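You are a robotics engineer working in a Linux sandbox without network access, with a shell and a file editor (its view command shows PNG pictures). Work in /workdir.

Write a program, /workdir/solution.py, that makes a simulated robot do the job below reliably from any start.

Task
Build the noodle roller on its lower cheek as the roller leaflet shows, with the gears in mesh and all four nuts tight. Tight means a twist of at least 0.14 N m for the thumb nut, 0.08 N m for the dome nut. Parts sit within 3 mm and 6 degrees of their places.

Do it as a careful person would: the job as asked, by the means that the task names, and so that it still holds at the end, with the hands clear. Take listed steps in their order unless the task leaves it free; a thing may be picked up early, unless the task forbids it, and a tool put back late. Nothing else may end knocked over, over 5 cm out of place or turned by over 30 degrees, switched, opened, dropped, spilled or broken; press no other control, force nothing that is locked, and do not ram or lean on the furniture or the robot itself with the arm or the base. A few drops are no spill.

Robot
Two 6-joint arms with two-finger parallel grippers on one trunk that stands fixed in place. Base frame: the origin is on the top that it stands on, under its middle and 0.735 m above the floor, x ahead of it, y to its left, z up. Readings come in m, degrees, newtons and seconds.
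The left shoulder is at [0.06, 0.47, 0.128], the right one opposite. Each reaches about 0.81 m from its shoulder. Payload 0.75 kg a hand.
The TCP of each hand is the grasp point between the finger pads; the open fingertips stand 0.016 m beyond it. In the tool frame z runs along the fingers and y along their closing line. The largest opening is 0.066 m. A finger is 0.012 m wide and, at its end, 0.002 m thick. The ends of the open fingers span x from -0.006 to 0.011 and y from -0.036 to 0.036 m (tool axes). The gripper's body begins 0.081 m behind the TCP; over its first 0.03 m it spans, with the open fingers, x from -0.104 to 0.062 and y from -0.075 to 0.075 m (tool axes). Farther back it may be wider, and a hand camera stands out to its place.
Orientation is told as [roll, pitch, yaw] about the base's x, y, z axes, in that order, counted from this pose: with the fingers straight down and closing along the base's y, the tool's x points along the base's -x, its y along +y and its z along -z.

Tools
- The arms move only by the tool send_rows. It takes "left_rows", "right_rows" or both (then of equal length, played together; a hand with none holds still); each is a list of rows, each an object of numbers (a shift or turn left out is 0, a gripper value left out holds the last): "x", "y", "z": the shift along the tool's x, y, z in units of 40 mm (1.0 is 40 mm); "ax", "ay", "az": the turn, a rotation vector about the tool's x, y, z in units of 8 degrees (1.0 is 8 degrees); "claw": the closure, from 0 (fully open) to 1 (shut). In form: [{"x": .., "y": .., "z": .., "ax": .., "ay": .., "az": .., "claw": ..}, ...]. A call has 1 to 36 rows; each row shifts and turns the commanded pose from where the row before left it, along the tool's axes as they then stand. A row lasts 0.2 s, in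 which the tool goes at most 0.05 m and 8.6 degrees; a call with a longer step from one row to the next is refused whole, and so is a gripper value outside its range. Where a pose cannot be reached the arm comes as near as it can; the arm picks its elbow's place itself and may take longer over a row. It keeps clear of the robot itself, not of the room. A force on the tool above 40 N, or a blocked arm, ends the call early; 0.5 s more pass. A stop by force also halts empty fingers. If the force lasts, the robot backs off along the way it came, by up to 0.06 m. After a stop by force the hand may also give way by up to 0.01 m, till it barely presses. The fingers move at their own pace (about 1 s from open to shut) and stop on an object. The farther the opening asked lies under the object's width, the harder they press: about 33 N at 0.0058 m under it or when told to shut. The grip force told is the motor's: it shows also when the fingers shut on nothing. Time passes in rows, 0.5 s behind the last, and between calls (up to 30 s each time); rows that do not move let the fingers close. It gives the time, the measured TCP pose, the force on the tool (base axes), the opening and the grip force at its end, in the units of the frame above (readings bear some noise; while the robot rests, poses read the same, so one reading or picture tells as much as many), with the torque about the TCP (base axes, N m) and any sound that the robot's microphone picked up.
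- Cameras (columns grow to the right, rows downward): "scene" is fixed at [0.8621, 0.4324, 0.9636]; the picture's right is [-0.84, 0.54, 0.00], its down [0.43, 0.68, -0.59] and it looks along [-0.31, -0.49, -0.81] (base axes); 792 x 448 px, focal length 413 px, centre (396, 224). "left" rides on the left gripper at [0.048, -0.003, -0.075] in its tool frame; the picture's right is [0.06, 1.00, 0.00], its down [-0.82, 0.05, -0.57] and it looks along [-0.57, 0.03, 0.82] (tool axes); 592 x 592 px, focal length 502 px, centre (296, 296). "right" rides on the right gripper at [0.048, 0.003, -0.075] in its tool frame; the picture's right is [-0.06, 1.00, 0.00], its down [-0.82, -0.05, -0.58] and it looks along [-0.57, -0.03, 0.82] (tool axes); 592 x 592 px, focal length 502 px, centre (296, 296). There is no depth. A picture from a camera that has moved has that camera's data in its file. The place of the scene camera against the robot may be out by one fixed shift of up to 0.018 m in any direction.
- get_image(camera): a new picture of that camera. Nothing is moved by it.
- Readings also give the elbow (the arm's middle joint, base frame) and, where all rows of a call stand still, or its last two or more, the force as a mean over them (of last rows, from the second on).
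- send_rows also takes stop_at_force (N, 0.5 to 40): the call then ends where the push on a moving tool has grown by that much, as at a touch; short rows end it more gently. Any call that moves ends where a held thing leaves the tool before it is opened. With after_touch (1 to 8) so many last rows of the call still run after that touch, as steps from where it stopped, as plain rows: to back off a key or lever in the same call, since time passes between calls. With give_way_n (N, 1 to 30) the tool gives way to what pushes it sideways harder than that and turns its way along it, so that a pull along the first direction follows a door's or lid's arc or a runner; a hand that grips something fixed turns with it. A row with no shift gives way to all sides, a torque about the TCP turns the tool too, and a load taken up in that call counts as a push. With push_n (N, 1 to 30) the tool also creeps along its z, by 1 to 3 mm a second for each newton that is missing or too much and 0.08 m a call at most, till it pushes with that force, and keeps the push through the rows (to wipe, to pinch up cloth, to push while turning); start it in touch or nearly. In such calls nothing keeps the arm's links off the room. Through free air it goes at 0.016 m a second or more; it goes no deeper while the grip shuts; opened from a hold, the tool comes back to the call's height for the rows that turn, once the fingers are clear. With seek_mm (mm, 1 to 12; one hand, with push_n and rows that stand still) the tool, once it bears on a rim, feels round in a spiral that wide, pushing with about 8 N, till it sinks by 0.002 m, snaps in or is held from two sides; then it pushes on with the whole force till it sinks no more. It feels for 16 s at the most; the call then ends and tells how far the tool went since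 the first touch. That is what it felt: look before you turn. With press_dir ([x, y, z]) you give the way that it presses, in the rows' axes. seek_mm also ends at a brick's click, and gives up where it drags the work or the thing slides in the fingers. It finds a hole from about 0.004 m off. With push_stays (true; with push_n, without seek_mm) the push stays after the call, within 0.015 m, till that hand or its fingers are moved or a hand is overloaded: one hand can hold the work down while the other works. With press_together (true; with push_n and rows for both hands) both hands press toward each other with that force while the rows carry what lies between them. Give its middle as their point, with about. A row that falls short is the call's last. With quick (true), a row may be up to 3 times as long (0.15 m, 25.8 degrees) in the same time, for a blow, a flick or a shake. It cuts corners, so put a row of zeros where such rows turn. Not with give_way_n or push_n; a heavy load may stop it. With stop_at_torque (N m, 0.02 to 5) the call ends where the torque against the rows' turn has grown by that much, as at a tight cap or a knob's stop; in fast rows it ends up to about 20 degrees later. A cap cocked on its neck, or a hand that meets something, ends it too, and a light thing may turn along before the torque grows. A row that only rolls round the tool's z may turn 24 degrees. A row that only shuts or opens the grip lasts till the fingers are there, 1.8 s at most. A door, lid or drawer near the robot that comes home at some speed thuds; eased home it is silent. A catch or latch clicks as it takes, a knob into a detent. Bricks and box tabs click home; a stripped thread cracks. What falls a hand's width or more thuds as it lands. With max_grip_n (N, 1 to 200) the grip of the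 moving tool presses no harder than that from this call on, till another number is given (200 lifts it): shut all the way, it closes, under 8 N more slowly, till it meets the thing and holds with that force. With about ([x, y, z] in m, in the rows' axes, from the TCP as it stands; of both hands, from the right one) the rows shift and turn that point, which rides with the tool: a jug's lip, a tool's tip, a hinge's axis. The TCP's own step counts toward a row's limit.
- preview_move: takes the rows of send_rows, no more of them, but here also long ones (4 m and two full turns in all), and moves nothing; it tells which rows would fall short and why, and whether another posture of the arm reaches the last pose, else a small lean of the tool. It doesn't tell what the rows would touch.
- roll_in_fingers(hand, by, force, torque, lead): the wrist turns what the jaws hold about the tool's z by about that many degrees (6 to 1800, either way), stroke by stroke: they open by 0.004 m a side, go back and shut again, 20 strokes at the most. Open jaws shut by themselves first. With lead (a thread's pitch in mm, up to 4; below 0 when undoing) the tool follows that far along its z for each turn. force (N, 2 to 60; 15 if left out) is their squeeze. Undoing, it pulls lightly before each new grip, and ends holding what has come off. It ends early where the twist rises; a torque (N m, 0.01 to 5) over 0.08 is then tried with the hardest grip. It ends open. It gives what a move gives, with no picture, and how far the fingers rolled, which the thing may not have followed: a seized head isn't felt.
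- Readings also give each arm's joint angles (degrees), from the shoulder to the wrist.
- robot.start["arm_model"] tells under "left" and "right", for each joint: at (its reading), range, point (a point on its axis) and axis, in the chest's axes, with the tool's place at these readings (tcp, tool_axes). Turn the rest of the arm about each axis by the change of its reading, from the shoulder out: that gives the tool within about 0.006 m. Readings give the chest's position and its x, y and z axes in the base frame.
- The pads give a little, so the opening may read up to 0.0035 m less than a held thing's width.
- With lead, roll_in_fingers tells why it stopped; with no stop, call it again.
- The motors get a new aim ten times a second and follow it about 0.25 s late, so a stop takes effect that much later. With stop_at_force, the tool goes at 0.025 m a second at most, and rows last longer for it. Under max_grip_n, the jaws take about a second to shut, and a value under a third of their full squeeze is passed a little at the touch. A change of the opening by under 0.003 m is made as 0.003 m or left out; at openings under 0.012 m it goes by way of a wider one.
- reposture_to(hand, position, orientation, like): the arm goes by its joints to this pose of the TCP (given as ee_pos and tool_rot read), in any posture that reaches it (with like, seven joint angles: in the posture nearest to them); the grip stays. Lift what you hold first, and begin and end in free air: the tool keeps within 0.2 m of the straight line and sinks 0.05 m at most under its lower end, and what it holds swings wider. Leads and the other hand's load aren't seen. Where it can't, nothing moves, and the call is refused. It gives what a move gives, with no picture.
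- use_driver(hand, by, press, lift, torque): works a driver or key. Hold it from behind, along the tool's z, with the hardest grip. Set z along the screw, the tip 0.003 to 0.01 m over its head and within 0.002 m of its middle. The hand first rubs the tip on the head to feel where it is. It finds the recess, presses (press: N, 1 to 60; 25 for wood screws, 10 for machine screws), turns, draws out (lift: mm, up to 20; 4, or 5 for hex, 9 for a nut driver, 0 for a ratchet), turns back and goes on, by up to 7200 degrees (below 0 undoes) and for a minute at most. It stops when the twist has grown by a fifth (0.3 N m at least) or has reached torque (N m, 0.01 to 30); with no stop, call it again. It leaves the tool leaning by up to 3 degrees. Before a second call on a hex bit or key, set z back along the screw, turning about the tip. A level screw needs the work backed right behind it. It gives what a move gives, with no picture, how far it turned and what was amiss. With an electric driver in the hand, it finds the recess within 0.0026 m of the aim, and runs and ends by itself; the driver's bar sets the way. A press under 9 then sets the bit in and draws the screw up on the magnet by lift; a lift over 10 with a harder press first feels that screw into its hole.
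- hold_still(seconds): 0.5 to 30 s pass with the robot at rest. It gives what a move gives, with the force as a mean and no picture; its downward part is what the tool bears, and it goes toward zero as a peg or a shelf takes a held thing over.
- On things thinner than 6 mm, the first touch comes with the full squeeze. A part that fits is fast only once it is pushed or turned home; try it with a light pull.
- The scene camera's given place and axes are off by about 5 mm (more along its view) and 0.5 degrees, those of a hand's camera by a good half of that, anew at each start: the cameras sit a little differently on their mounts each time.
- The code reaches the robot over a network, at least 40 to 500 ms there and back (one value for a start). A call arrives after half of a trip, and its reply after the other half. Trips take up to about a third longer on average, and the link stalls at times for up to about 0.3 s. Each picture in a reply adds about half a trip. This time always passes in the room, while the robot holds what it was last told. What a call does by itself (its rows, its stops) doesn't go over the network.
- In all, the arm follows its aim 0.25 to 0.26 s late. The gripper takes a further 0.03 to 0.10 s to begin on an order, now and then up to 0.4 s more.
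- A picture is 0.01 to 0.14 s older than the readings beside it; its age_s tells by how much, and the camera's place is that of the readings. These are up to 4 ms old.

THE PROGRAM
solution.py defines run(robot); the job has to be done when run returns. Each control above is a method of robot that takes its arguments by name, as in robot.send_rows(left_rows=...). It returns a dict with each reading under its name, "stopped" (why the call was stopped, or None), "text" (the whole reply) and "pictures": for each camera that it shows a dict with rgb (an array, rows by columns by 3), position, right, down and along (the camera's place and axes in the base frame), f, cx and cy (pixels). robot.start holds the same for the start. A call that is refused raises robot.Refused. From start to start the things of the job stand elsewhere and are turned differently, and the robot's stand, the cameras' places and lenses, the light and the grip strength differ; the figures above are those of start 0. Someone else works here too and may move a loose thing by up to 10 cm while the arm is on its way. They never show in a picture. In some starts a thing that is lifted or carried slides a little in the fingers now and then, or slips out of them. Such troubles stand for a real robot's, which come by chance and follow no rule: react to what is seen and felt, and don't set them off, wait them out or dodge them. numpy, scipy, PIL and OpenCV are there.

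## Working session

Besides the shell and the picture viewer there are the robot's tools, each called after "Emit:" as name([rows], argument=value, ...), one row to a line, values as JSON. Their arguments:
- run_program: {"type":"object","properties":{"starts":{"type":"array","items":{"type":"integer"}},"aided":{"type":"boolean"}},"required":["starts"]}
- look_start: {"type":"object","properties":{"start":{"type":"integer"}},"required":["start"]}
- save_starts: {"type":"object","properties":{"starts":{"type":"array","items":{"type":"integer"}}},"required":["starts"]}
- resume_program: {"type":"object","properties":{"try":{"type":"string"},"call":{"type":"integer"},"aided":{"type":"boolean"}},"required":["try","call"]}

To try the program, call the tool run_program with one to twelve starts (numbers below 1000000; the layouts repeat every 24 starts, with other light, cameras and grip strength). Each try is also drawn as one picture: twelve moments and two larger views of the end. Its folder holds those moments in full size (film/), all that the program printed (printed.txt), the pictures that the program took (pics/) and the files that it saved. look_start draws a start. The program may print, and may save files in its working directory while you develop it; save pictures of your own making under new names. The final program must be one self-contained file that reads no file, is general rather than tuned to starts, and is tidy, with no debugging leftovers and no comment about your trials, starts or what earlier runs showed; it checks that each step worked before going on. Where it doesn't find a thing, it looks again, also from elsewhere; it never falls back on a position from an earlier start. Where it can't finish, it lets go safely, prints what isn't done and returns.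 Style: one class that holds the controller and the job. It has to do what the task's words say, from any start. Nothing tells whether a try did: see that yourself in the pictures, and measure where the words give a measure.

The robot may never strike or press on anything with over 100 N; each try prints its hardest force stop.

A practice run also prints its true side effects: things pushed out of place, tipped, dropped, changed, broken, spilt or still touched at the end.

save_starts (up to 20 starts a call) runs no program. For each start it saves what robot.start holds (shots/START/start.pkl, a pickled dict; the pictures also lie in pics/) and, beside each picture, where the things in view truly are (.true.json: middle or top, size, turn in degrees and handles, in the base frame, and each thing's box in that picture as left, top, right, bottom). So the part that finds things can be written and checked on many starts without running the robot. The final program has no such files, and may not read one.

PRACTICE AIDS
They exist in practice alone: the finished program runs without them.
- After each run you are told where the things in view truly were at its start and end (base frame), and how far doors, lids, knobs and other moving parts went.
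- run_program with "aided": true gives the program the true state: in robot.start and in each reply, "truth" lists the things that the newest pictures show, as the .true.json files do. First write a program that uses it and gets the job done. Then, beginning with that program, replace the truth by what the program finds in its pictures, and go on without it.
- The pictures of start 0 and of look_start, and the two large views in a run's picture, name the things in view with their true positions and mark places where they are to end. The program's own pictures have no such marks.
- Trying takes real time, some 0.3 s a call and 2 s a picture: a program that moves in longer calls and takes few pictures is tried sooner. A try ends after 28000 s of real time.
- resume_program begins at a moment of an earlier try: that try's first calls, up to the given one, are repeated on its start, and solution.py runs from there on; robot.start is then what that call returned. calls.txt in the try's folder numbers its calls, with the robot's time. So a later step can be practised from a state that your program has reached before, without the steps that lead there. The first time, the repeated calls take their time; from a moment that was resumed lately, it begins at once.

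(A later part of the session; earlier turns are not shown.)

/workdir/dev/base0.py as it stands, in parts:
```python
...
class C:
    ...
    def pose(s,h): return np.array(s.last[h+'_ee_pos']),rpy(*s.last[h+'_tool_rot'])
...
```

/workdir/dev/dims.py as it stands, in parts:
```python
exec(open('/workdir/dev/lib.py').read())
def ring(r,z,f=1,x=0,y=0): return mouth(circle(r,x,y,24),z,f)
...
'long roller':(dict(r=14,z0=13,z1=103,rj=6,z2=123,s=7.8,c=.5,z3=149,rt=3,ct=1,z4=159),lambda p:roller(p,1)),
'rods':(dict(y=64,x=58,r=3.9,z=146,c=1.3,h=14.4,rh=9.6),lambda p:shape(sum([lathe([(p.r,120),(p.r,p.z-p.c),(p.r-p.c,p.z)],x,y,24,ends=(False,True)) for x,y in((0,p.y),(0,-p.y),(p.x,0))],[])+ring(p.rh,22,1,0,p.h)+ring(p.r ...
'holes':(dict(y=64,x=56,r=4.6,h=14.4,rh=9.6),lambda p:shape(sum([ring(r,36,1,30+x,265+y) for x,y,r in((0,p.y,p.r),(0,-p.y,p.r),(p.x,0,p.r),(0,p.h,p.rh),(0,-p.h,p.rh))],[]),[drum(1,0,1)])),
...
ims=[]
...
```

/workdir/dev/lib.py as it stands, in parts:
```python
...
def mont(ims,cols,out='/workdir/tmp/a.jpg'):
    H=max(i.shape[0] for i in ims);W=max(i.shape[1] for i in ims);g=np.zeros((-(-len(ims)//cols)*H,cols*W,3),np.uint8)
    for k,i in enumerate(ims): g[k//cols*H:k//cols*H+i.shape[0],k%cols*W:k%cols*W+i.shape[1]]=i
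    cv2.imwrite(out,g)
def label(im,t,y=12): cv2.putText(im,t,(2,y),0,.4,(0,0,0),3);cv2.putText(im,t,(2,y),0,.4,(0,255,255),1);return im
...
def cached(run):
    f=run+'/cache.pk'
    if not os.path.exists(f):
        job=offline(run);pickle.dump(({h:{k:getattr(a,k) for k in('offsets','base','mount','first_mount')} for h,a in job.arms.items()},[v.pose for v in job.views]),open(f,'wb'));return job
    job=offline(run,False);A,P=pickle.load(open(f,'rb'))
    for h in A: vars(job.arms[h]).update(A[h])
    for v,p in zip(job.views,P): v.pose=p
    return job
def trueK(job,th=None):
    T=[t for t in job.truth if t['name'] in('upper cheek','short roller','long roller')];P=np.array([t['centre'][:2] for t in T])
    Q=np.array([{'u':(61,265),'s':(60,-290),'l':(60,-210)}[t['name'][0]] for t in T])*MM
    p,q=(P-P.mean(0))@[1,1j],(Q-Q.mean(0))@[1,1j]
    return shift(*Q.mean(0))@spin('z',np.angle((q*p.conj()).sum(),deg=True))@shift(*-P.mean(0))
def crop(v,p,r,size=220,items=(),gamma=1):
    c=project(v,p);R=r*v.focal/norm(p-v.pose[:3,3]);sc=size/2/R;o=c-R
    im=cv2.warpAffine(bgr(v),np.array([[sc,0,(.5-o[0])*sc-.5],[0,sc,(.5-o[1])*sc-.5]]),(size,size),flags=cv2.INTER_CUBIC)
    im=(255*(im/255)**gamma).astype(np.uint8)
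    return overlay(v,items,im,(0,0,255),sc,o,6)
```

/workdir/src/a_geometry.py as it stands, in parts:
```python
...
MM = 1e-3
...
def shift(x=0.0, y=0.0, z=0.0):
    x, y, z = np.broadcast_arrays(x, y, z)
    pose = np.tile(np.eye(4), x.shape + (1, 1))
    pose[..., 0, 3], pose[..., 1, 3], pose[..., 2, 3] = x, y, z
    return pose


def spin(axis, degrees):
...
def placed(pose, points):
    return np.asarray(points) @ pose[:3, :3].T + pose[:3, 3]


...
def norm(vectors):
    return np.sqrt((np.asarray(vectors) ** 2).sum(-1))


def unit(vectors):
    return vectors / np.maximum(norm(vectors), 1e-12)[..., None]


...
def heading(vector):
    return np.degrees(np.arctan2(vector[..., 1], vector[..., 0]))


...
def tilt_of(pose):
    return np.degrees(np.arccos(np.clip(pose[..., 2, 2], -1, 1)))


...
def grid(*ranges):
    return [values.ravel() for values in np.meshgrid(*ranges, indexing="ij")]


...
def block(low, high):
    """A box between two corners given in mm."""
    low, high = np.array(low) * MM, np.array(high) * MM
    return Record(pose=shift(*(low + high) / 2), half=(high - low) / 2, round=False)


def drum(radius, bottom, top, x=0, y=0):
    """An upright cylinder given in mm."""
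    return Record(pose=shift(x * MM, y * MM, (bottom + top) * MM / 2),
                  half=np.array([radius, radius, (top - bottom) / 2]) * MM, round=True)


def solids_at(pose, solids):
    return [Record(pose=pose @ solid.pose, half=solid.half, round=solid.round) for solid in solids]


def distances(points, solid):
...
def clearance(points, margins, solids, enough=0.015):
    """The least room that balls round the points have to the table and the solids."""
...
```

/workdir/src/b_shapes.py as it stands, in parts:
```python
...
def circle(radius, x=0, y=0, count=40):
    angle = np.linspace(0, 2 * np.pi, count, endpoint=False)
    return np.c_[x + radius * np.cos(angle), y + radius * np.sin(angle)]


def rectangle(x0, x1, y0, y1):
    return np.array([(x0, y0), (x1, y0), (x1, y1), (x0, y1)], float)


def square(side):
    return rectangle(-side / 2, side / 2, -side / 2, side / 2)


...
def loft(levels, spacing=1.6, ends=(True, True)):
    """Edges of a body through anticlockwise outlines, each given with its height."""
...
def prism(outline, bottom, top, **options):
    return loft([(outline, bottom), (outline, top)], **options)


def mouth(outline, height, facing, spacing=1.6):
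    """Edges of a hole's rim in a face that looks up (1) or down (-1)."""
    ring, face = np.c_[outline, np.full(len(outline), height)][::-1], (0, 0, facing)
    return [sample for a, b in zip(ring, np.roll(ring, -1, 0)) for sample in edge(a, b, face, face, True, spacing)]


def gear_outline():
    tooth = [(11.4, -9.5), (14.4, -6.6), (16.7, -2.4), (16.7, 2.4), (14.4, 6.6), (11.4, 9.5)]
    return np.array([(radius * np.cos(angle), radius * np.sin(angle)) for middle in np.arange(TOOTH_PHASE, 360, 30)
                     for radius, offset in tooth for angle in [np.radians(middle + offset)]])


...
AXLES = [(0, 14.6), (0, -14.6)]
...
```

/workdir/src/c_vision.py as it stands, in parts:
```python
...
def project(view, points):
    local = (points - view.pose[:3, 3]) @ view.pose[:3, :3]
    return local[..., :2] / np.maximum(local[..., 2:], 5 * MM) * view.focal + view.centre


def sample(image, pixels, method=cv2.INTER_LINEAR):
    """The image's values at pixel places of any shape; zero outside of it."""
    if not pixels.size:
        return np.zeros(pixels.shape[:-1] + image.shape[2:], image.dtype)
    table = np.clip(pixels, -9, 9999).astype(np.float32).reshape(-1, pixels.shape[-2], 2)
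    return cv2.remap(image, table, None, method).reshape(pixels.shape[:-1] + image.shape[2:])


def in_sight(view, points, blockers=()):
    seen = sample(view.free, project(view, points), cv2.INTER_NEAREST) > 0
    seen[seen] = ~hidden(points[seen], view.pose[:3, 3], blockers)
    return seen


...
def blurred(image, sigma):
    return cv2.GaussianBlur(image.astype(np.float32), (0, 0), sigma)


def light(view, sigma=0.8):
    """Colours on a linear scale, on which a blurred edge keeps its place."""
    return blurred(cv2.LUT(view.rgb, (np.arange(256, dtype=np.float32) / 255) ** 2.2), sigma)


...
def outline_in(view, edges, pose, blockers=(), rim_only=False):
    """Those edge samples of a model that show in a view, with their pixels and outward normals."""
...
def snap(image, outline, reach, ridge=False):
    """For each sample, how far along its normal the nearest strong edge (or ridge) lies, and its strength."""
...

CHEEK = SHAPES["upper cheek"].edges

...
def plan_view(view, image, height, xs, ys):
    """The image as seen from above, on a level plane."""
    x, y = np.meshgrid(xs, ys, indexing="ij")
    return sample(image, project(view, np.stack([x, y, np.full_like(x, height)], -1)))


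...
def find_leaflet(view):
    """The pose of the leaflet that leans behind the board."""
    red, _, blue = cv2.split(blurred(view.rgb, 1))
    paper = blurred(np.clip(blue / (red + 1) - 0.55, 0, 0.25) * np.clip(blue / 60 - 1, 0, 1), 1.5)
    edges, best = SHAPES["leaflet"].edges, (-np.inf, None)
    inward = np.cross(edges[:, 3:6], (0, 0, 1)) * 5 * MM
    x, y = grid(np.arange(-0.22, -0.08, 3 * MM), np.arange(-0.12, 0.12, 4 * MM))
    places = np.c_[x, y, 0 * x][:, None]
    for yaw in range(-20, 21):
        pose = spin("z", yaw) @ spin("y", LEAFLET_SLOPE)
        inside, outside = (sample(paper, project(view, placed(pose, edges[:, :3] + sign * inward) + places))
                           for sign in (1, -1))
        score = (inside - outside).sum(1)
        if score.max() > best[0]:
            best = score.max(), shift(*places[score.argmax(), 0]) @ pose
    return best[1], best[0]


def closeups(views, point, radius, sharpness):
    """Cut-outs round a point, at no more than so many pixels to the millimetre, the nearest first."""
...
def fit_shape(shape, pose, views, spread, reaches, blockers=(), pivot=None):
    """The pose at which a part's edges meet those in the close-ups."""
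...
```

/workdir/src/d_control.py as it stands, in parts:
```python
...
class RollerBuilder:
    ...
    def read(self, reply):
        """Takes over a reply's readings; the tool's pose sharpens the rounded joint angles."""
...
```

View /workdir/tmp/a.jpg

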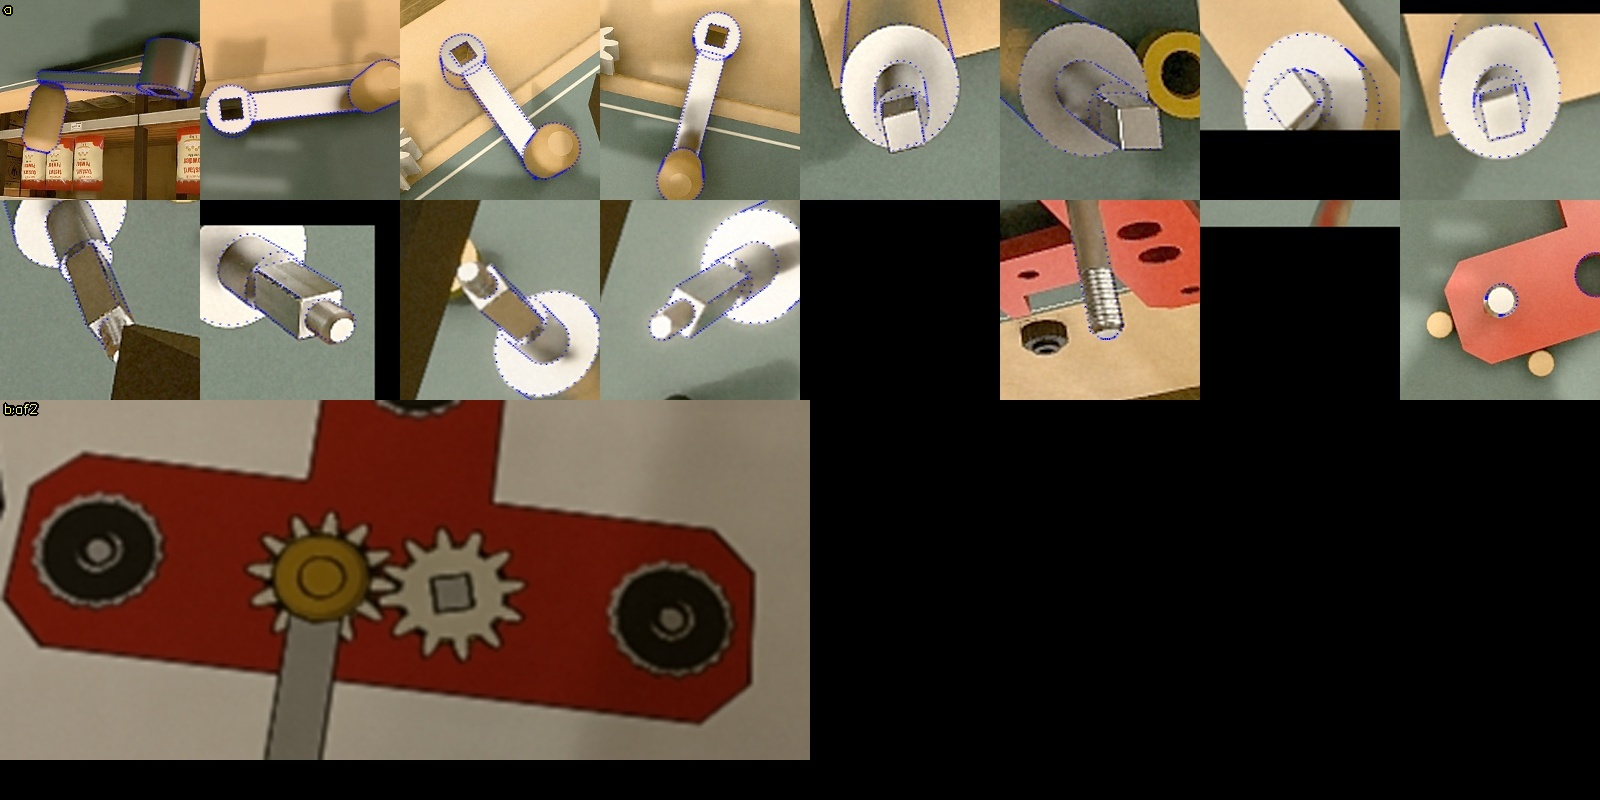

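```bash
cd /workdir; python3 - <<'E'
s=open('src/b_shapes.py').read()
i=s.index('def gear_outline')
s=s[:i]+'''def turned(profile, x=0, y=0, count=40, **options):
    """Edges of a round body, from its radii and their heights."""
    return loft([(circle(radius, x, y, count), height) for radius, height in profile], **options)


def gear_outline():
    tooth = [(11.55, -10.1), (14.85, -6), (16.7, -2.1), (16.7, 2.1), (14.85, 6), (11.55, 10.1)]
    return np.array([(radius * np.cos(angle), radius * np.sin(angle)) for middle in range(0, 360, 30)
                     for radius, offset in tooth for angle in [np.radians(middle + offset)]])


def shape(edges, solids, period=0, middle=None):
    """A model; it looks the same again when turned about its z by the period (0: by any angle)."""
    edges = np.array(edges)
    _, spread_out = np.unique(np.round(edges[:, :3] / (5 * MM)), axis=0, return_index=True)
    middle = (edges[:, :3].min(0) + edges[:, :3].max(0)) / 2 if middle is None else np.array(middle) * MM
    return Record(edges=edges, points=edges[spread_out, :3], solids=solids, period=period, middle=middle,
                  radius=norm(edges[:, :3] - middle).max())


def roller_shape(square_top, thread_top=None):
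    edges = (turned([(4.9, 0), (6, 1.1), (6, 13)], count=24) + prism(circle(14), 13, 103.4, spacing=3)
             + prism(circle(6, count=24), 103.4, 123)
             + loft([(square(7.7), 123), (square(7.7), square_top - 0.5), (square(6.8), square_top)]))
    solids = [drum(6, 1, 13), drum(14, 13, 103.4), drum(6, 103.4, 123),
              block((-3.8, -3.8, 123), (3.8, 3.8, square_top - 0.5))]
    if thread_top:
        edges += turned([(2.85, square_top), (2.85, thread_top - 1.2), (1.7, thread_top)], count=16)
        solids.append(drum(2.85, square_top, thread_top - 0.8))
    return shape(edges, solids, 90)


BOARD_TOP = 12 * MM
RODS = [(0, 64), (0, -64), (58, 0)]
LONG_AXLE, SHORT_AXLE = AXLES = [(0, 14.6), (0, -14.6)]
CHEEK_SIDE = [(86, 46), (76, 46), (70, 21), (24, 21), (24, 72), (14, 82), (-14, 82), (-24, 72)]
CHEEK_OUTLINE = np.array(CHEEK_SIDE + [(x, -y) for x, y in CHEEK_SIDE[::-1]], float)
CHEEK_SOLIDS = [block((-24, -72, 0), (24, 72, 10)), block((-14, -82, 0), (14, 82, 10)),
                block((24, -21, 0), (76, 21, 10)), block((76, -46, 0), (86, 46, 10))]
CHEEK_EDGES = prism(CHEEK_OUTLINE, 0, 10, spacing=2.5, ends=(False, True))
BUSH_HOLES = [sample for axle in AXLES for sample in mouth(circle(9.77, *axle, 24), 10, 1)]

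SHAPES = {
    "lower cheek": shape(
        CHEEK_EDGES + BUSH_HOLES, CHEEK_SOLIDS + [drum(4, 10, 132, *rod) for rod in RODS], 360),
    "upper cheek": shape(
        CHEEK_EDGES + BUSH_HOLES + [sample for rod in RODS for sample in mouth(circle(5.15, *rod, 16), 10, 1)],
        CHEEK_SOLIDS, 360, (17, 0, 5)),
    "bush": shape(
        prism(circle(12.53), 9, 16) + turned([(8, 0), (8.9, 0.9), (8.9, 9)])
        + mouth(circle(7.1, count=24), 16, 1) + mouth(circle(6.7, count=24), 0, -1),
        [drum(12.5, 9, 16), drum(8.9, 0.7, 9)]),
    "thumb nut": shape(
        prism(circle(13.5), 4, 15) + prism(circle(8, count=24), 0, 4)
        + mouth(circle(4.35, count=16), 15, 1) + mouth(circle(4.9, count=16), 0, -1),
        [drum(13.5, 4, 15), drum(8, 0, 4)]),
    "dome nut": shape(
        turned([(10, 0), (10, 10), (8.8, 13), (6.3, 16), (2.5, 17.8)]) + mouth(circle(3.5, count=16), 0, -1),
        [drum(10, 0, 10), drum(6, 10, 16)]),
    "gear": shape(
        prism(gear_outline(), 0, 10) + mouth(square(8.35), 10, 1) + mouth(square(8.35), 0, -1),
        [drum(11.6, 0, 10)] + [solid for angle in range(0, 180, 30)
                               for solid in solids_at(spin("z", angle), [block((-15.3, -1.7, 0), (15.3, 1.7, 10))])], 90),
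    "crank": shape(
        prism(circle(9.5), 0, 16) + prism(rectangle(0, 60, -5.55, 5.55), 11.6, 15.6)
        + turned([(4.6, 16), (8.1, 21), (8.1, 42), (4.6, 46.2)], 55)
        + mouth(square(8.4), 16, 1) + mouth(square(8.4), 0, -1),
        [drum(9.5, 0, 16), block((7, -5.5, 11.6), (60, 5.5, 15.6)), drum(8, 21, 42, 55), drum(4.6, 16, 46, 55)], 360),
    "sleeve": shape(
        prism(circle(7.95, count=32), 0, 99, spacing=3) + mouth(circle(4.55, count=16), 99, 1)
        + mouth(circle(4.55, count=16), 0, -1), [drum(8, 0, 99)]),
    "short roller": roller_shape(134),
    "long roller": roller_shape(149, 159),
}
ROD_TIP = shape(turned([(3.9, -14), (3.9, -1.2), (2.7, 0)], count=24, ends=(False, True)), [drum(3.9, -14, -1.2)])
LEAFLET = shape(mouth(rectangle(-297, 0, -210, 210), 0, 1, spacing=8), [block((-297, -210, -4), (0, 210, 0))])
LEAFLET_SLOPE = 60.0
BOARD_LINE = np.array(mouth(rectangle(-65.5, 236.2, -365.7, 366.2), 11.75, 1, spacing=5))
BOARD = block((-80, -380, 0), (250, 380, 12))
FIXTURES = [BOARD, block((40, -310, 12), (80, -190, 27)), drum(4, 12, 30, 165, 275), block((155, 320, 12), (175, 330, 25)),
            block((5, 190, 12), (55, 202, 26)), block((5, 328, 12), (55, 340, 26)),
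            *[drum(5.5, 12, 21, x, side * y) for x, y in ((91.5, 30), (-30, 50), (0, 88)) for side in (-1, 1)]]
KIT_PLACES = [("lower cheek", (0, 0, 12)), ("upper cheek", (30, 265, 26)), ("long roller", (60, -210, 14.3)),
              ("short roller", (60, -290, 14.3)), ("sleeve", (-35, -190, 12)), ("sleeve", (-35, -250, 12)),
              ("sleeve", (-35, -310, 12))]
'''
open('src/b_shapes.py','w').write(s)
for f in('src/c_vision.py','src/d_control.py'):
    s=open(f).read().replace('SHAPES["leaflet"]','LEAFLET').replace('CHEEK = SHAPES["upper cheek"].edges','CHEEK = np.array(CHEEK_EDGES)');open(f,'w').write(s)
E
sed -i 's/r=3.9,z=146,c=1.3/r=3.9,z=145,c=1.2/' dev/dims.py; python3 dev/dims.py rods | head -1; cat > tmp/t.py <<'E'
exec(open('dev/lib.py').read())
job=cached('runs/010_start3');ims=[]
def ed(s):
    h=s.half/MM;return np.array(prism(circle(h[0],count=16) if s.round else rectangle(-h[0],h[0],-h[1],h[1]),-h[2],h[2],spacing=3))
for p,r in(((.06,-.25,.02),.08),((.17,.3,.02),.05),((.05,.265,.02),.11),((.03,0,.02),.11)):
    p=np.array(p);V=sorted([v for v in job.views[:28] if norm(project(v,p)-(296,220))<150 and norm(v.pose[:3,3]-p)<.5],key=lambda v:unit(v.pose[:3,3]-p)[2])
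    for v in(V[0],V[-1]): ims.append(crop(v,p,r,400,[(ed(s),s.pose) for s in FIXTURES]))
mont(ims,4)
E
python3 tmp/t.py
```

```text
rods 12 {'y': 63.91, 'x': 58.0, 'r': 3.71, 'z': 144.73, 'c': 0.49, 'h': 14.58, 'rh': 9.78} NoneTraceback (most recent call last):
  File "/workdir/tmp/t.py", line 7, in <module>
    for v in(V[0],V[-1]): ims.append(crop(v,p,r,400,[(ed(s),s.pose) for s in FIXTURES]))
             ~^^^
IndexError: list index out of range
```

View /workdir/tmp/a.jpg

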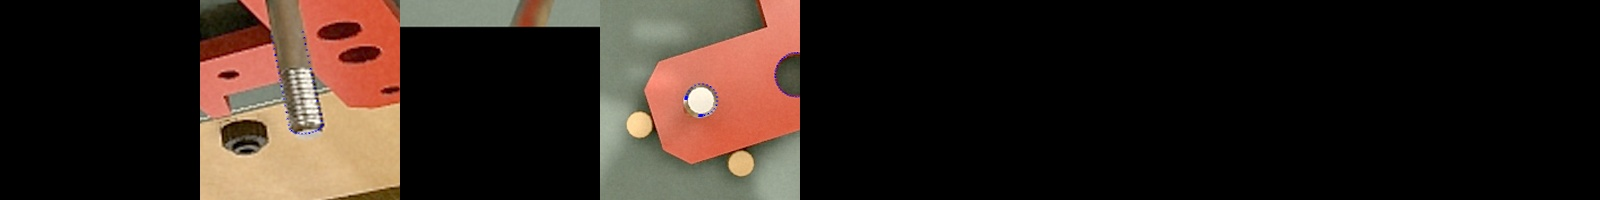

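```bash
cd /workdir; sed -i 's/(296,220))<150/(296,250))<230/' tmp/t.py; python3 tmp/t.py
```

```text
(no output)
```

View /workdir/tmp/a.jpg

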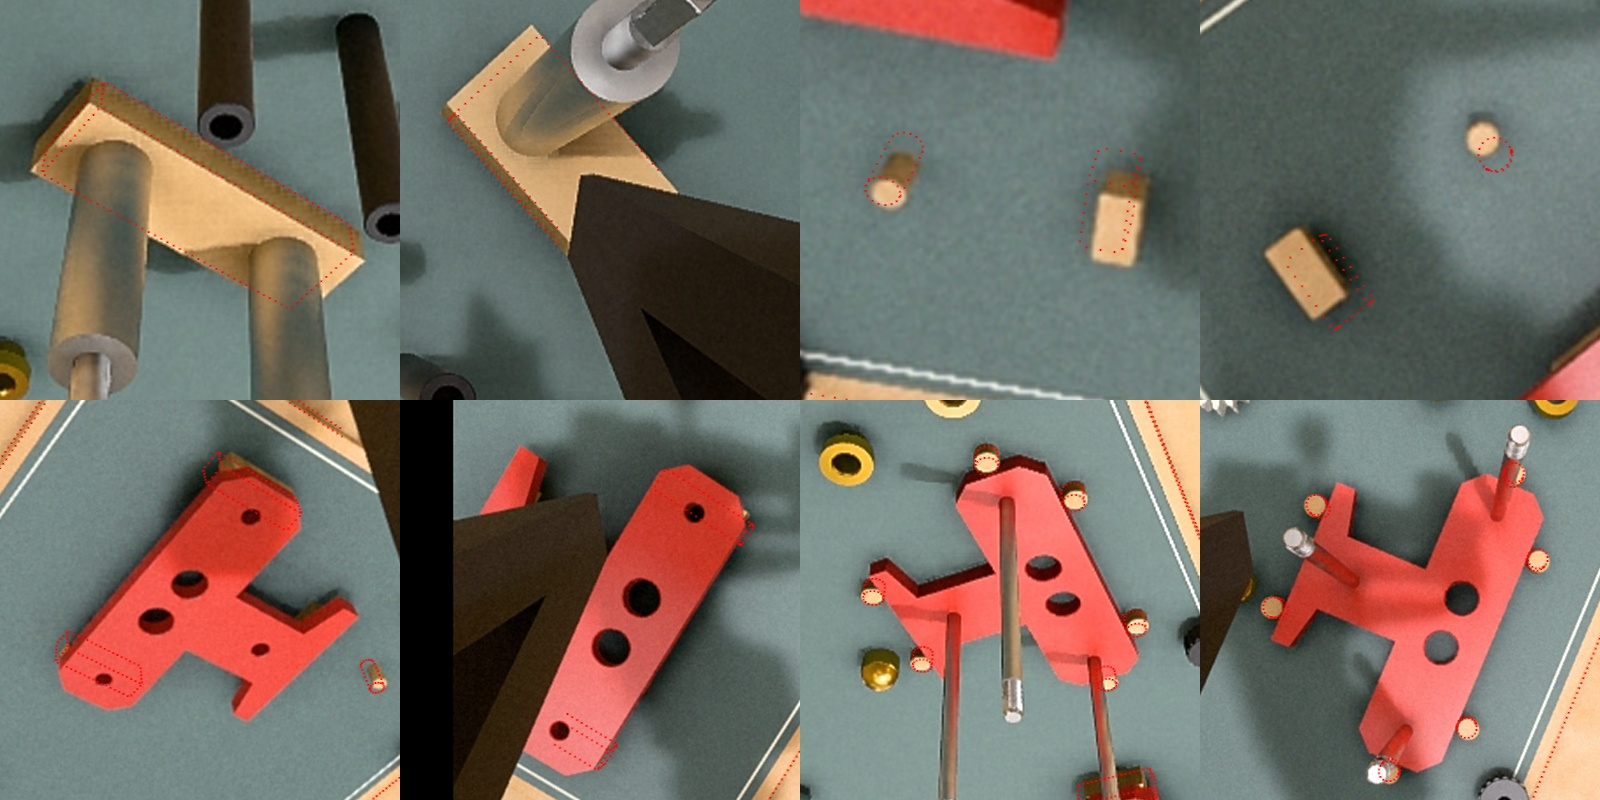

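```bash
cd /workdir; python3 - <<'E'
s=open('src/b_shapes.py').read()
i=s.index('FIXTURES =');j=s.index('KIT_PLACES')
s=s[:i]+'''FIXTURES = [BOARD, block((40, -312, 12), (80, -188, 32)), drum(4, 12, 29, 169, 275),
            block((160, 323, 12), (180, 335, 24)), block((10, 182, 12), (50, 198, 26)),
            block((10, 332, 12), (50, 348, 26)), block((101, 235, 12), (115, 295, 26)),
            *[drum(5.5, 12, 24, x, side * y) for x, y in ((91.5, 30), (-30, 50), (0, 88)) for side in (-1, 1)]]
'''+s[j:]
open('src/b_shapes.py','w').write(s)
E
cat > tmp/t.py <<'E'
exec(open('dev/lib.py').read())
S={}
for r in sorted(glob.glob('runs/009*')+glob.glob('runs/010*')):
    job=cached(r);K=trueK(job);sol=job.solids()
    for v in job.views[:22]:
        L=np.log(light(v,1.2)+.002)
        def at(P):
            P=P[in_sight(v,P,sol)&(norm(P-v.pose[:3,3])<.5)];return sample(L,project(v,P))
        x,y=grid(np.arange(-.05,.22,.01),np.arange(-.35,.35,.01));m=at(np.c_[x,y,0*x+.0125])
        if len(m)<30: continue
        f=lambda l:np.c_[l[:,0]-l[:,1],l[:,1]-l[:,2],l[:,1]];m=f(m);ref=np.r_[np.median(m[:,:2],0),np.percentile(m[:,2],75)]
        S.setdefault('mat',[]).append(m-ref)
        x,y=grid(np.arange(-.11,.3,.01),np.arange(-.43,.43,.01));k=(abs(y)>.39)|(x>.26)|(x<-.09);S.setdefault('wood',[]).append(f(at(np.c_[x,y,0*x][k]))-ref)
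        for t in job.truth:
            if t['name'] in('bush','gear','thumb nut','crank','spacer sleeve'):
                c=circle(9 if t['name'] in('bush','gear','thumb nut') else 2,count=12)*MM;P=placed(K,t['centre'])+np.c_[c,0*c[:,0]+(.004 if t['name']!='crank' else -.008)]
                if t['name']!='crank' or t['tilt']<20: S.setdefault(t['name'],[]).append(f(at(P))-ref)
for k,a in S.items(): print(k,*np.percentile(np.vstack(a),[3,15,50,85,97],axis=0).T)
E
python3 tmp/t.py
```

```text
mat [-0.07 -0.03  0.    0.05  0.63] [-0.04 -0.02  0.    0.07  0.37] [-1.71 -0.81 -0.09  0.02  0.1 ]
wood [0.55 0.71 0.78 0.84 0.89] [0.35 0.48 0.63 0.78 0.93] [-0.08  0.49  0.75  0.95  1.13]
bush [0.41 0.66 0.87 0.99 1.21] [0.16 0.66 2.3  3.45 3.76] [-1.1  -0.43  0.45  0.97  1.27]Traceback (most recent call last):
  File "/workdir/tmp/t.py", line 18, in <module>
    for k,a in S.items(): print(k,*np.percentile(np.vstack(a),[3,15,50,85,97],axis=0).T)
                                   ~~~~~~~~~~~~~^^^^^^^^^^^^^^^^^^^^^^^^^^^^^^^^^^^^^
    return _quantile_unchecked(
        a, q, axis, out, overwrite_input, method, keepdims, weights)
    return _ureduce(a,
                    func=_quantile_ureduce_func,
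    ...<5 lines>...
                    overwrite_input=overwrite_input,
                    method=method)
    r = func(a, **kwargs)
    result = _quantile(arr,
                       quantiles=q,
    ...<2 lines>...
                       out=out,
                       weights=wgt)
    slices_having_nans = np.isnan(arr[-1, ...])
                                  ~~~^^^^^^^^^
IndexError: index -1 is out of bounds for axis 0 with size 0
```

```bash
cd /workdir; sed -i "s/,'spacer sleeve')/)/" tmp/t.py; python3 tmp/t.py | tail -3
```

```text
gear [0.28 0.32 0.37 0.42 0.48] [-0.11 -0.07 -0.01  0.08  0.17] [0.55 0.99 1.24 1.54 1.69]
thumb nut [0.33 0.36 0.41 0.55 0.82] [-0.09 -0.06  0.01  0.2   0.59] [-2.93 -2.   -1.31 -0.66 -0.22]
crank [0.27 0.33 0.4  0.55 0.84] [-0.16 -0.13 -0.02  0.21  0.66] [-0.41 -0.03  0.7   1.35  1.54]
```

```bash
cd /workdir; cat >> src/c_vision.py <<'E'


def agreement(shape, pose, views, blockers=()):
    """How much of a part's outline the close-ups confirm: as a share, and as a score that grows with its length."""
    solids, confirmed, total = solids_at(pose, shape.solids) + list(blockers), 0.0, 1e-9
    for view in views:
        outline = outline_in(view, shape.edges, pose, solids)
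        offsets, strength = snap(view.light, outline, 3)
        confirmed += outline.lengths @ (np.exp(-(offsets / 1.2) ** 2) * np.clip(strength / 0.15 - 0.1, 0, 1))
        total += outline.lengths.sum()
    return confirmed / total, confirmed - 0.4 * total


# ---------------------------------------------------------------- finding loose parts

def ramp(values, low, high):
    return np.clip((values - low) / (high - low), 0, 1)


def colour_logs(view):
    """Red against green, green against blue, and brightness."""
    red, green, blue = cv2.split(np.log(light(view, 1.2) + 0.002))
    return cv2.merge([red - green, green - blue, green])


def mat_colour(view, blockers):
    x, y = grid(np.arange(-0.05, 0.22, 0.01), np.arange(-0.35, 0.35, 0.01))
    points = np.c_[x, y, np.full_like(x, BOARD_TOP)]
    logs = sample(colour_logs(view), project(view, points[in_sight(view, points, blockers)]))
    return np.r_[np.median(logs[:, :2], axis=0), np.percentile(logs[:, 2], 75)] if len(logs) > 100 else None


def tints(view):
    """How much each pixel looks like each material, judged against the mat."""
    warm, yellow, bright = cv2.split(colour_logs(view) - view.mat.astype(np.float32))
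    neutral = ramp(warm - 1.2 * yellow, 0.1, 0.24) * ramp(warm, 0.15, 0.25) * ramp(warm, 0.65, 0.55)
    dark = ramp(warm, 0.2, 0.3) * ramp(bright, -0.7, -1.1) * (warm < 1.1) * (yellow < 1.0)
    maps = {"brass": ramp(yellow, 1.2, 1.8) * (bright > -1.3), "black": np.maximum(neutral * ramp(bright, 0.1, -0.3), dark),
            "white": neutral * ramp(bright, 0, 0.5), "steel": neutral * ramp(bright, -0.7, -0.3), "red": ramp(warm, 1.1, 1.4)}
    return {name: cv2.morphologyEx(image, cv2.MORPH_OPEN, np.ones((4, 4))) for name, image in maps.items()}


def tint_peaks(views, blockers, height):
    """For each material, the places at this height where the views agree on it, the strongest first."""
    cell = 4 * MM
    xs, ys = np.arange(-0.19, 0.35, cell), np.arange(-0.5, 0.5, cell)
    x, y = grid(xs, ys)
    points, seen, sums = np.c_[x, y, np.full_like(x, height)], 0.3, {}
    for view in views:
        sight = norm(points - view.pose[:3, 3]) < 0.52
        sight[sight] = in_sight(view, points[sight], [solid for solid in blockers if solid.half.max() > 0.03])
        sight = sight.reshape(len(xs), len(ys))
        seen = seen + sight
        for name, image in tints(view).items():
            sums[name] = sums.get(name, 0) + sight * plan_view(view, image, height, xs, ys)
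    peaks = {}
    for name, total in sums.items():
        share = blurred((total / seen) ** 2, 1.6)
        tops = np.flatnonzero((share == cv2.dilate(share, np.ones((7, 7)))) & (share > 0.012))
        peaks[name] = points[tops[np.argsort(-share.ravel()[tops])]]
    return peaks


def edge_windows(view, half):
    """For eight directions and every pixel, the edge strength in the window round that pixel."""
    image = np.log(view.light + 0.012)
    right, down = cv2.Sobel(image, -1, 1, 0) / 8, cv2.Sobel(image, -1, 0, 1) / 8
    angles = np.arange(8) * np.pi / 8
    across = [norm(right * np.cos(angle) + down * np.sin(angle)) for angle in angles]
    maps = [np.maximum(across[k] - 1.5 * across[k - 4], 0) for k in range(8)]
    maps = np.array([blurred(image / (image + 0.12), 0.7) - 0.17 for image in maps]) * view.free
    maps = np.pad(maps, ((0, 0), (half, half), (half, half)))
    return np.lib.stride_tricks.sliding_window_view(maps, (2 * half + 1,) * 2, axis=(1, 2))


def search(shape, attitudes, views, place, reach, blockers):
    """The pose of a part that lies near a place in one of these attitudes, and the share of its outline seen."""
    views = [view for view in views if in_sight(view, place[None] + (0, 0, 8 * MM), blockers)[0]]
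    coarse, half = closeups(views, place, shape.radius + reach, 0.9)[:4], int(reach / MM) + 10
    if not coarse:
        return None, 0.0
    windows = [edge_windows(view, half) for view in coarse]
    steps = np.arange(-reach, reach + MM, 1.5 * MM)
    inside = distances(place * (1, 1, 0), block((-80, -380, -99), (250, 380, 99))) < -reach
    shifts = np.stack(grid(steps, steps, np.linspace(BOARD_TOP, 0, 1 if inside else 6) - BOARD_TOP / 2), 1)
    cells = [np.clip(np.round(project(view, place + shifts) - project(view, place)), -half, half).astype(int) + half
             for view in coarse]
    guesses = []
    for attitude in attitudes:
        pose = attitude @ shift(*-shape.middle)
        pose = shift(*place[:2], BOARD_TOP / 2 - placed(pose, shape.points)[:, 2].min()) @ pose
        score = np.zeros(len(shifts))
        for view, window, cell in zip(coarse, windows, cells):
            outline = outline_in(view, shape.edges, pose, solids_at(pose, shape.solids[:4]))
            columns, rows = np.round(outline.pixels).astype(int).T
            seen = window[np.round(heading(outline.normals) / 22.5).astype(int) % 8, rows, columns]
            score += np.tensordot(outline.lengths.astype(np.float32), seen, 1)[cell[:, 1], cell[:, 0]]
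        guesses.append((score.max(), shift(*shifts[score.argmax()]) @ pose))
    guesses = [pose for _, pose in sorted(guesses, key=lambda guess: -guess[0])[:4]]
    fine = closeups(views, placed(guesses[0], shape.middle), shape.radius + reach, 1.6)[:5]
    return best_fit(shape, guesses, fine, blockers)


def best_fit(shape, guesses, views, blockers):
    """Fits a resting part from each guess, and then from the best one's look-alikes."""
    def fitted(guess):
        pose = fit_shape(shape, guess, views, [8, 8, 8, 3, 3, 3], (4, 3, 2, 2), blockers)
        share, score = agreement(shape, pose, views, blockers)
        afloat = abs(clearance(placed(pose, shape.edges[:, :3]), 0, blockers)) / MM
        trust = 1 - 0.25 * ramp(afloat, 1.2, 3.5)
        return score - abs(score) * (1 - trust), share * trust, pose

    best = max(map(fitted, guesses), key=lambda fit: fit[0])
    centred = best[2] @ shift(*shape.middle)
    turns = {0: [spin("x", 180)], 90: [spin("z", 30), spin("z", 60)], 360: []}[shape.period]
    alike = [centred @ turn @ shift(*-shape.middle) @ shift(z=lift) for turn in turns
             for lift in ([0] if shape.period else [0, -4 * MM, -8 * MM])]
    best = max([best, *map(fitted, alike)], key=lambda fit: fit[0])
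    return best[2], best[1]


def round_attitudes(tilts, phases=(0,)):
    return [spin("z", azimuth) @ spin("y", tilt) @ spin("z", phase) for tilt in tilts for phase in phases
            for azimuth in np.linspace(0, 360, 1 + int(17 * np.sin(np.radians(tilt))), endpoint=False)]


def long_attitudes(leans, step=6):
    return [spin("z", yaw) @ spin("y", pitch) @ spin("x", roll) for pitch, roll in leans for yaw in range(0, 360, step)]


ANY_WAY = round_attitudes(np.linspace(0, 180, 11))
CRANK_UP = long_attitudes([(12, 0), (0, 0), (26, 0)])
CRANK_OVER = long_attitudes([(pitch, roll) for pitch in (-12, 0, 12) for roll in (-95, 95)] + [(-12, 0)])
LOOKS = {
    "bush": ("brass", 4, [ANY_WAY]),
    "dome nut": ("brass", 1, [ANY_WAY]),
    "thumb nut": ("black", 3, [ANY_WAY]),
    "gear": ("white", 2, [round_attitudes([0], (0, 7.5, 15, 22.5)), round_attitudes([20, 38, 55, 72, 90], (0, 10, 20))]),
    "crank": ("steel", 1, [CRANK_UP, CRANK_OVER]),
}
E
cat > tmp/det.py <<'E'
exec(open('dev/lib.py').read())
cv2.setNumThreads(1)
ims=[]
for r in sorted(glob.glob('runs/010*'))[int(sys.argv[1])::2]:
    job=cached(r);K=trueK(job);V=job.views[:28];sol=job.solids();t0=time.time();m=None
    for v in V: c=mat_colour(v,sol);m=v.mat=m if c is None else c
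    peaks=tint_peaks(V,sol,.018);print(r,'%.1f'%(time.time()-t0),{k:len(p) for k,p in peaks.items()})
    for kind,(tint,n,sets) in LOOKS.items():
        sh=SHAPES[kind];out=[];t0=time.time()
        for p in [p for p in peaks[tint] if clearance(p[None],0,sol[1:])>.004][:7 if tint in('brass','steel') else n+2]:
            best=(None,0)
            for A in sets:
                if best[1]<.6: best=max(best,search(sh,A,V,p,.03 if kind=='crank' else .012,sol),key=lambda b:b[1])
            P,q=best
            if P is None: continue
            c=placed(P,sh.middle);T=[(norm(placed(K,t['centre'])-c)*1e3,t['tilt']) for t in job.truth if t['name']==kind];d,tt=min(T+[(99,0)])
            ti=tilt_of(P);ti=min(ti,180-ti) if kind=='gear' else ti
            out.append(f'{q:.2f}'+(f'[{d:.0f},{ti:.0f}/{tt}]' if d<20 and (d>2 or abs(ti-tt)>6) else '*' if d<20 else ''))
            if kind=='dome nut' and min(norm(placed(K,t['centre'])-c) for t in job.truth)>.02 and q>.3: out[-1]+=f'(T{ti:.0f})';v=min([v for v in V if in_sight(v,c[None])[0]],key=lambda v:norm(v.pose[:3,3]-c));ims.append(label(crop(v,c,.02,130,[(kind,P)]),r[14:]))
        print('   ',kind,'%.0fs'%(time.time()-t0),' '.join(out),end=';')
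    print()
mont(ims,12,f'tmp/d{sys.argv[1]}.jpg')
E
export OMP_NUM_THREADS=1 OPENBLAS_NUM_THREADS=1; python3 tmp/det.py 0 > tmp/o0 2>&1 & python3 tmp/det.py 1 > tmp/o1 2>&1; wait; cat tmp/o0 tmp/o1
```

```text
runs/010_start1 1.4 {'brass': 28, 'black': 9, 'white': 26, 'steel': 29, 'red': 21}
    bush 3s 0.43 0.42 0.41 0.44 0.59 0.52 0.43;    dome nut 2s 0.39(T142) 0.39(T139) 0.47(T54) 0.51(T140) 0.41(T142) 0.40(T141) 0.39(T125);    thumb nut 2s 0.78* 0.77* 0.71* 0.31 0.42;    gear 4s 0.38 0.87* 0.38 0.33;    crank 24s 0.31 0.50 0.28 0.44 0.44 0.39 0.38;
runs/010_start11 1.1 {'brass': 22, 'black': 18, 'white': 18, 'steel': 19, 'red': 14}
    bush 3s 0.39 0.39 0.41 0.56 0.38 0.50 0.55;    dome nut 2s 0.50(T121) 0.40(T63) 0.37(T68) 0.50(T55) 0.37(T54) 0.36(T48) 0.35(T137);    thumb nut 1s 0.76* 0.70* 0.75* 0.49 0.55;    gear 4s 0.36 0.38 0.30 0.87*;    crank 20s 0.42 0.41 0.46 0.32 0.37 0.50 0.38;
runs/010_start19 1.0 {'brass': 28, 'black': 10, 'white': 37, 'steel': 43, 'red': 18}
    bush 3s 0.49 0.43 0.47 0.45 0.36 0.47 0.39;    dome nut 2s 0.46(T50) 0.47(T66) 0.36(T139) 0.33(T142) 0.46(T66) 0.50(T120) 0.46(T127);    thumb nut 1s 0.75* 0.79* 0.78* 0.33 0.57;    gear 4s 0.38 0.33 0.34 0.32;    crank 22s 0.29 0.52 0.43 0.38 0.30 0.33 0.44;
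runs/010_start21 1.0 {'brass': 27, 'black': 12, 'white': 17, 'steel': 19, 'red': 18}
    bush 2s 0.41 0.57 0.39 0.38 0.41 0.50 0.45;    dome nut 1s 0.42(T49) 0.44(T49) 0.43(T49) 0.42(T164) 0.56(T52) 0.53(T68) 0.45(T48);    thumb nut 2s 0.75* 0.73* 0.73* 0.45 0.42;    gear 3s 0.36 0.31 0.26 0.28;    crank 19s 0.37 0.36 0.43 0.44 0.37 0.38 0.32;
runs/010_start23 1.0 {'brass': 24, 'black': 13, 'white': 15, 'steel': 21, 'red': 19}
    bush 2s 0.40 0.39 0.35 0.56 0.55 0.48 0.56;    dome nut 2s 0.48(T141) 0.46(T58) 0.37(T48) 0.55(T122) 0.39(T124) 0.36(T139) 0.53(T125);    thumb nut 1s 0.77* 0.75* 0.49[2,5/46] 0.43 0.56;    gear 4s 0.36 0.41 0.34 0.45;    crank 21s 0.38 0.32 0.31 0.56 0.44 0.41 0.40;
runs/010_start4 1.1 {'brass': 32, 'black': 12, 'white': 23, 'steel': 28, 'red': 16}
    bush 3s 0.52 0.53 0.58 0.59 0.50 0.53 0.40;    dome nut 2s 0.48(T130) 0.47(T144) 0.54(T65) 0.45(T52) 0.38(T51) 0.37(T49) 0.42(T140);    thumb nut 2s 0.79* 0.75* 0.74* 0.37 0.34;    gear 4s 0.34 0.36 0.39 0.35;    crank 21s 0.40 0.36 0.36 0.50 0.37 0.41 0.37;
runs/010_start10 1.3 {'brass': 33, 'black': 12, 'white': 17, 'steel': 22, 'red': 19}
    bush 3s 0.55 0.52 0.52 0.52 0.40 0.36 0.58;    dome nut 2s 0.60(T54) 0.38(T123) 0.38(T58) 0.54(T54) 0.40(T144) 0.47(T49) 0.57(T125);    thumb nut 2s 0.74* 0.77* 0.76* 0.37 0.39;    gear 5s 0.36 0.33 0.32 0.40;    crank 21s 0.38 0.35 0.36 0.39 0.36 0.39 0.43;
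runs/010_start15 1.1 {'brass': 26, 'black': 9, 'white': 21, 'steel': 22, 'red': 18}
    bush 3s 0.48 0.43 0.40 0.39 0.37 0.47 0.56;    dome nut 2s 0.36(T141) 0.36(T49) 0.37(T54) 0.43(T132) 0.48(T124) 0.33(T49) 0.43(T135);    thumb nut 2s 0.74[1,7/0] 0.81* 0.81* 0.07 0.41;    gear 4s 0.34 0.40 0.43 0.37;    crank 20s 0.36 0.43 0.39 0.50 0.38 0.33 0.40;
runs/010_start2 1.1 {'brass': 24, 'black': 10, 'white': 15, 'steel': 16, 'red': 19}
    bush 2s 0.44[6,177/90] 0.38 0.52 0.76* 0.37 0.65 0.61;    dome nut 1s 0.44 0.50(T139) 0.44(T125) 0.53 0.34(T127) 0.46(T117) 0.50(T67);    thumb nut 1s 0.68[2,8/0] 0.73* 0.72* 0.64 0.34;    gear 4s 0.34 0.30 0.37 0.30;    crank 21s 0.38 0.40 0.37 0.42 0.35 0.37 0.37;
runs/010_start22 1.0 {'brass': 26, 'black': 12, 'white': 21, 'steel': 23, 'red': 18}
    bush 2s 0.50 0.44 0.41 0.39 0.39 0.61 0.54;    dome nut 2s 0.49(T64) 0.46(T120) 0.55(T124) 0.49(T138) 0.52(T64) 0.44(T64) 0.60(T67);    thumb nut 1s 0.73[1,8/0] 0.80* 0.77* 0.76 0.44;    gear 5s 0.30 0.33 0.28 0.37;    crank 21s 0.46 0.40 0.46 0.40 0.40 0.38 0.24;
runs/010_start3 1.0 {'brass': 25, 'black': 11, 'white': 18, 'steel': 22, 'red': 17}
    bush 3s 0.57 0.46 0.80* 0.57 0.52 0.78* 0.39;    dome nut 2s 0.44(T68) 0.44(T148) 0.46 0.56(T68) 0.56(T121) 0.45 0.43(T132);    thumb nut 1s 0.80* 0.74* 0.70* 0.46 0.39;    gear 3s 0.34 0.33 0.43 0.85*;    crank 18s 0.31 0.39 0.36 0.44 0.49 0.39 0.35;
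runs/010_start7 1.1 {'brass': 25, 'black': 12, 'white': 26, 'steel': 37, 'red': 18}
    bush 3s 0.33[3,159/67] 0.59 0.58 0.58 0.41 0.83* 0.56;    dome nut 2s 0.55 0.48(T143) 0.41(T68) 0.55(T68) 0.47(T147) 0.51 0.54(T67);    thumb nut 1s 0.70* 0.77* 0.76* 0.45 0.49;    gear 5s 0.34 0.30 0.36 0.47;    crank 20s 0.37 0.22 0.46 0.40 0.35 0.41 0.52;
```

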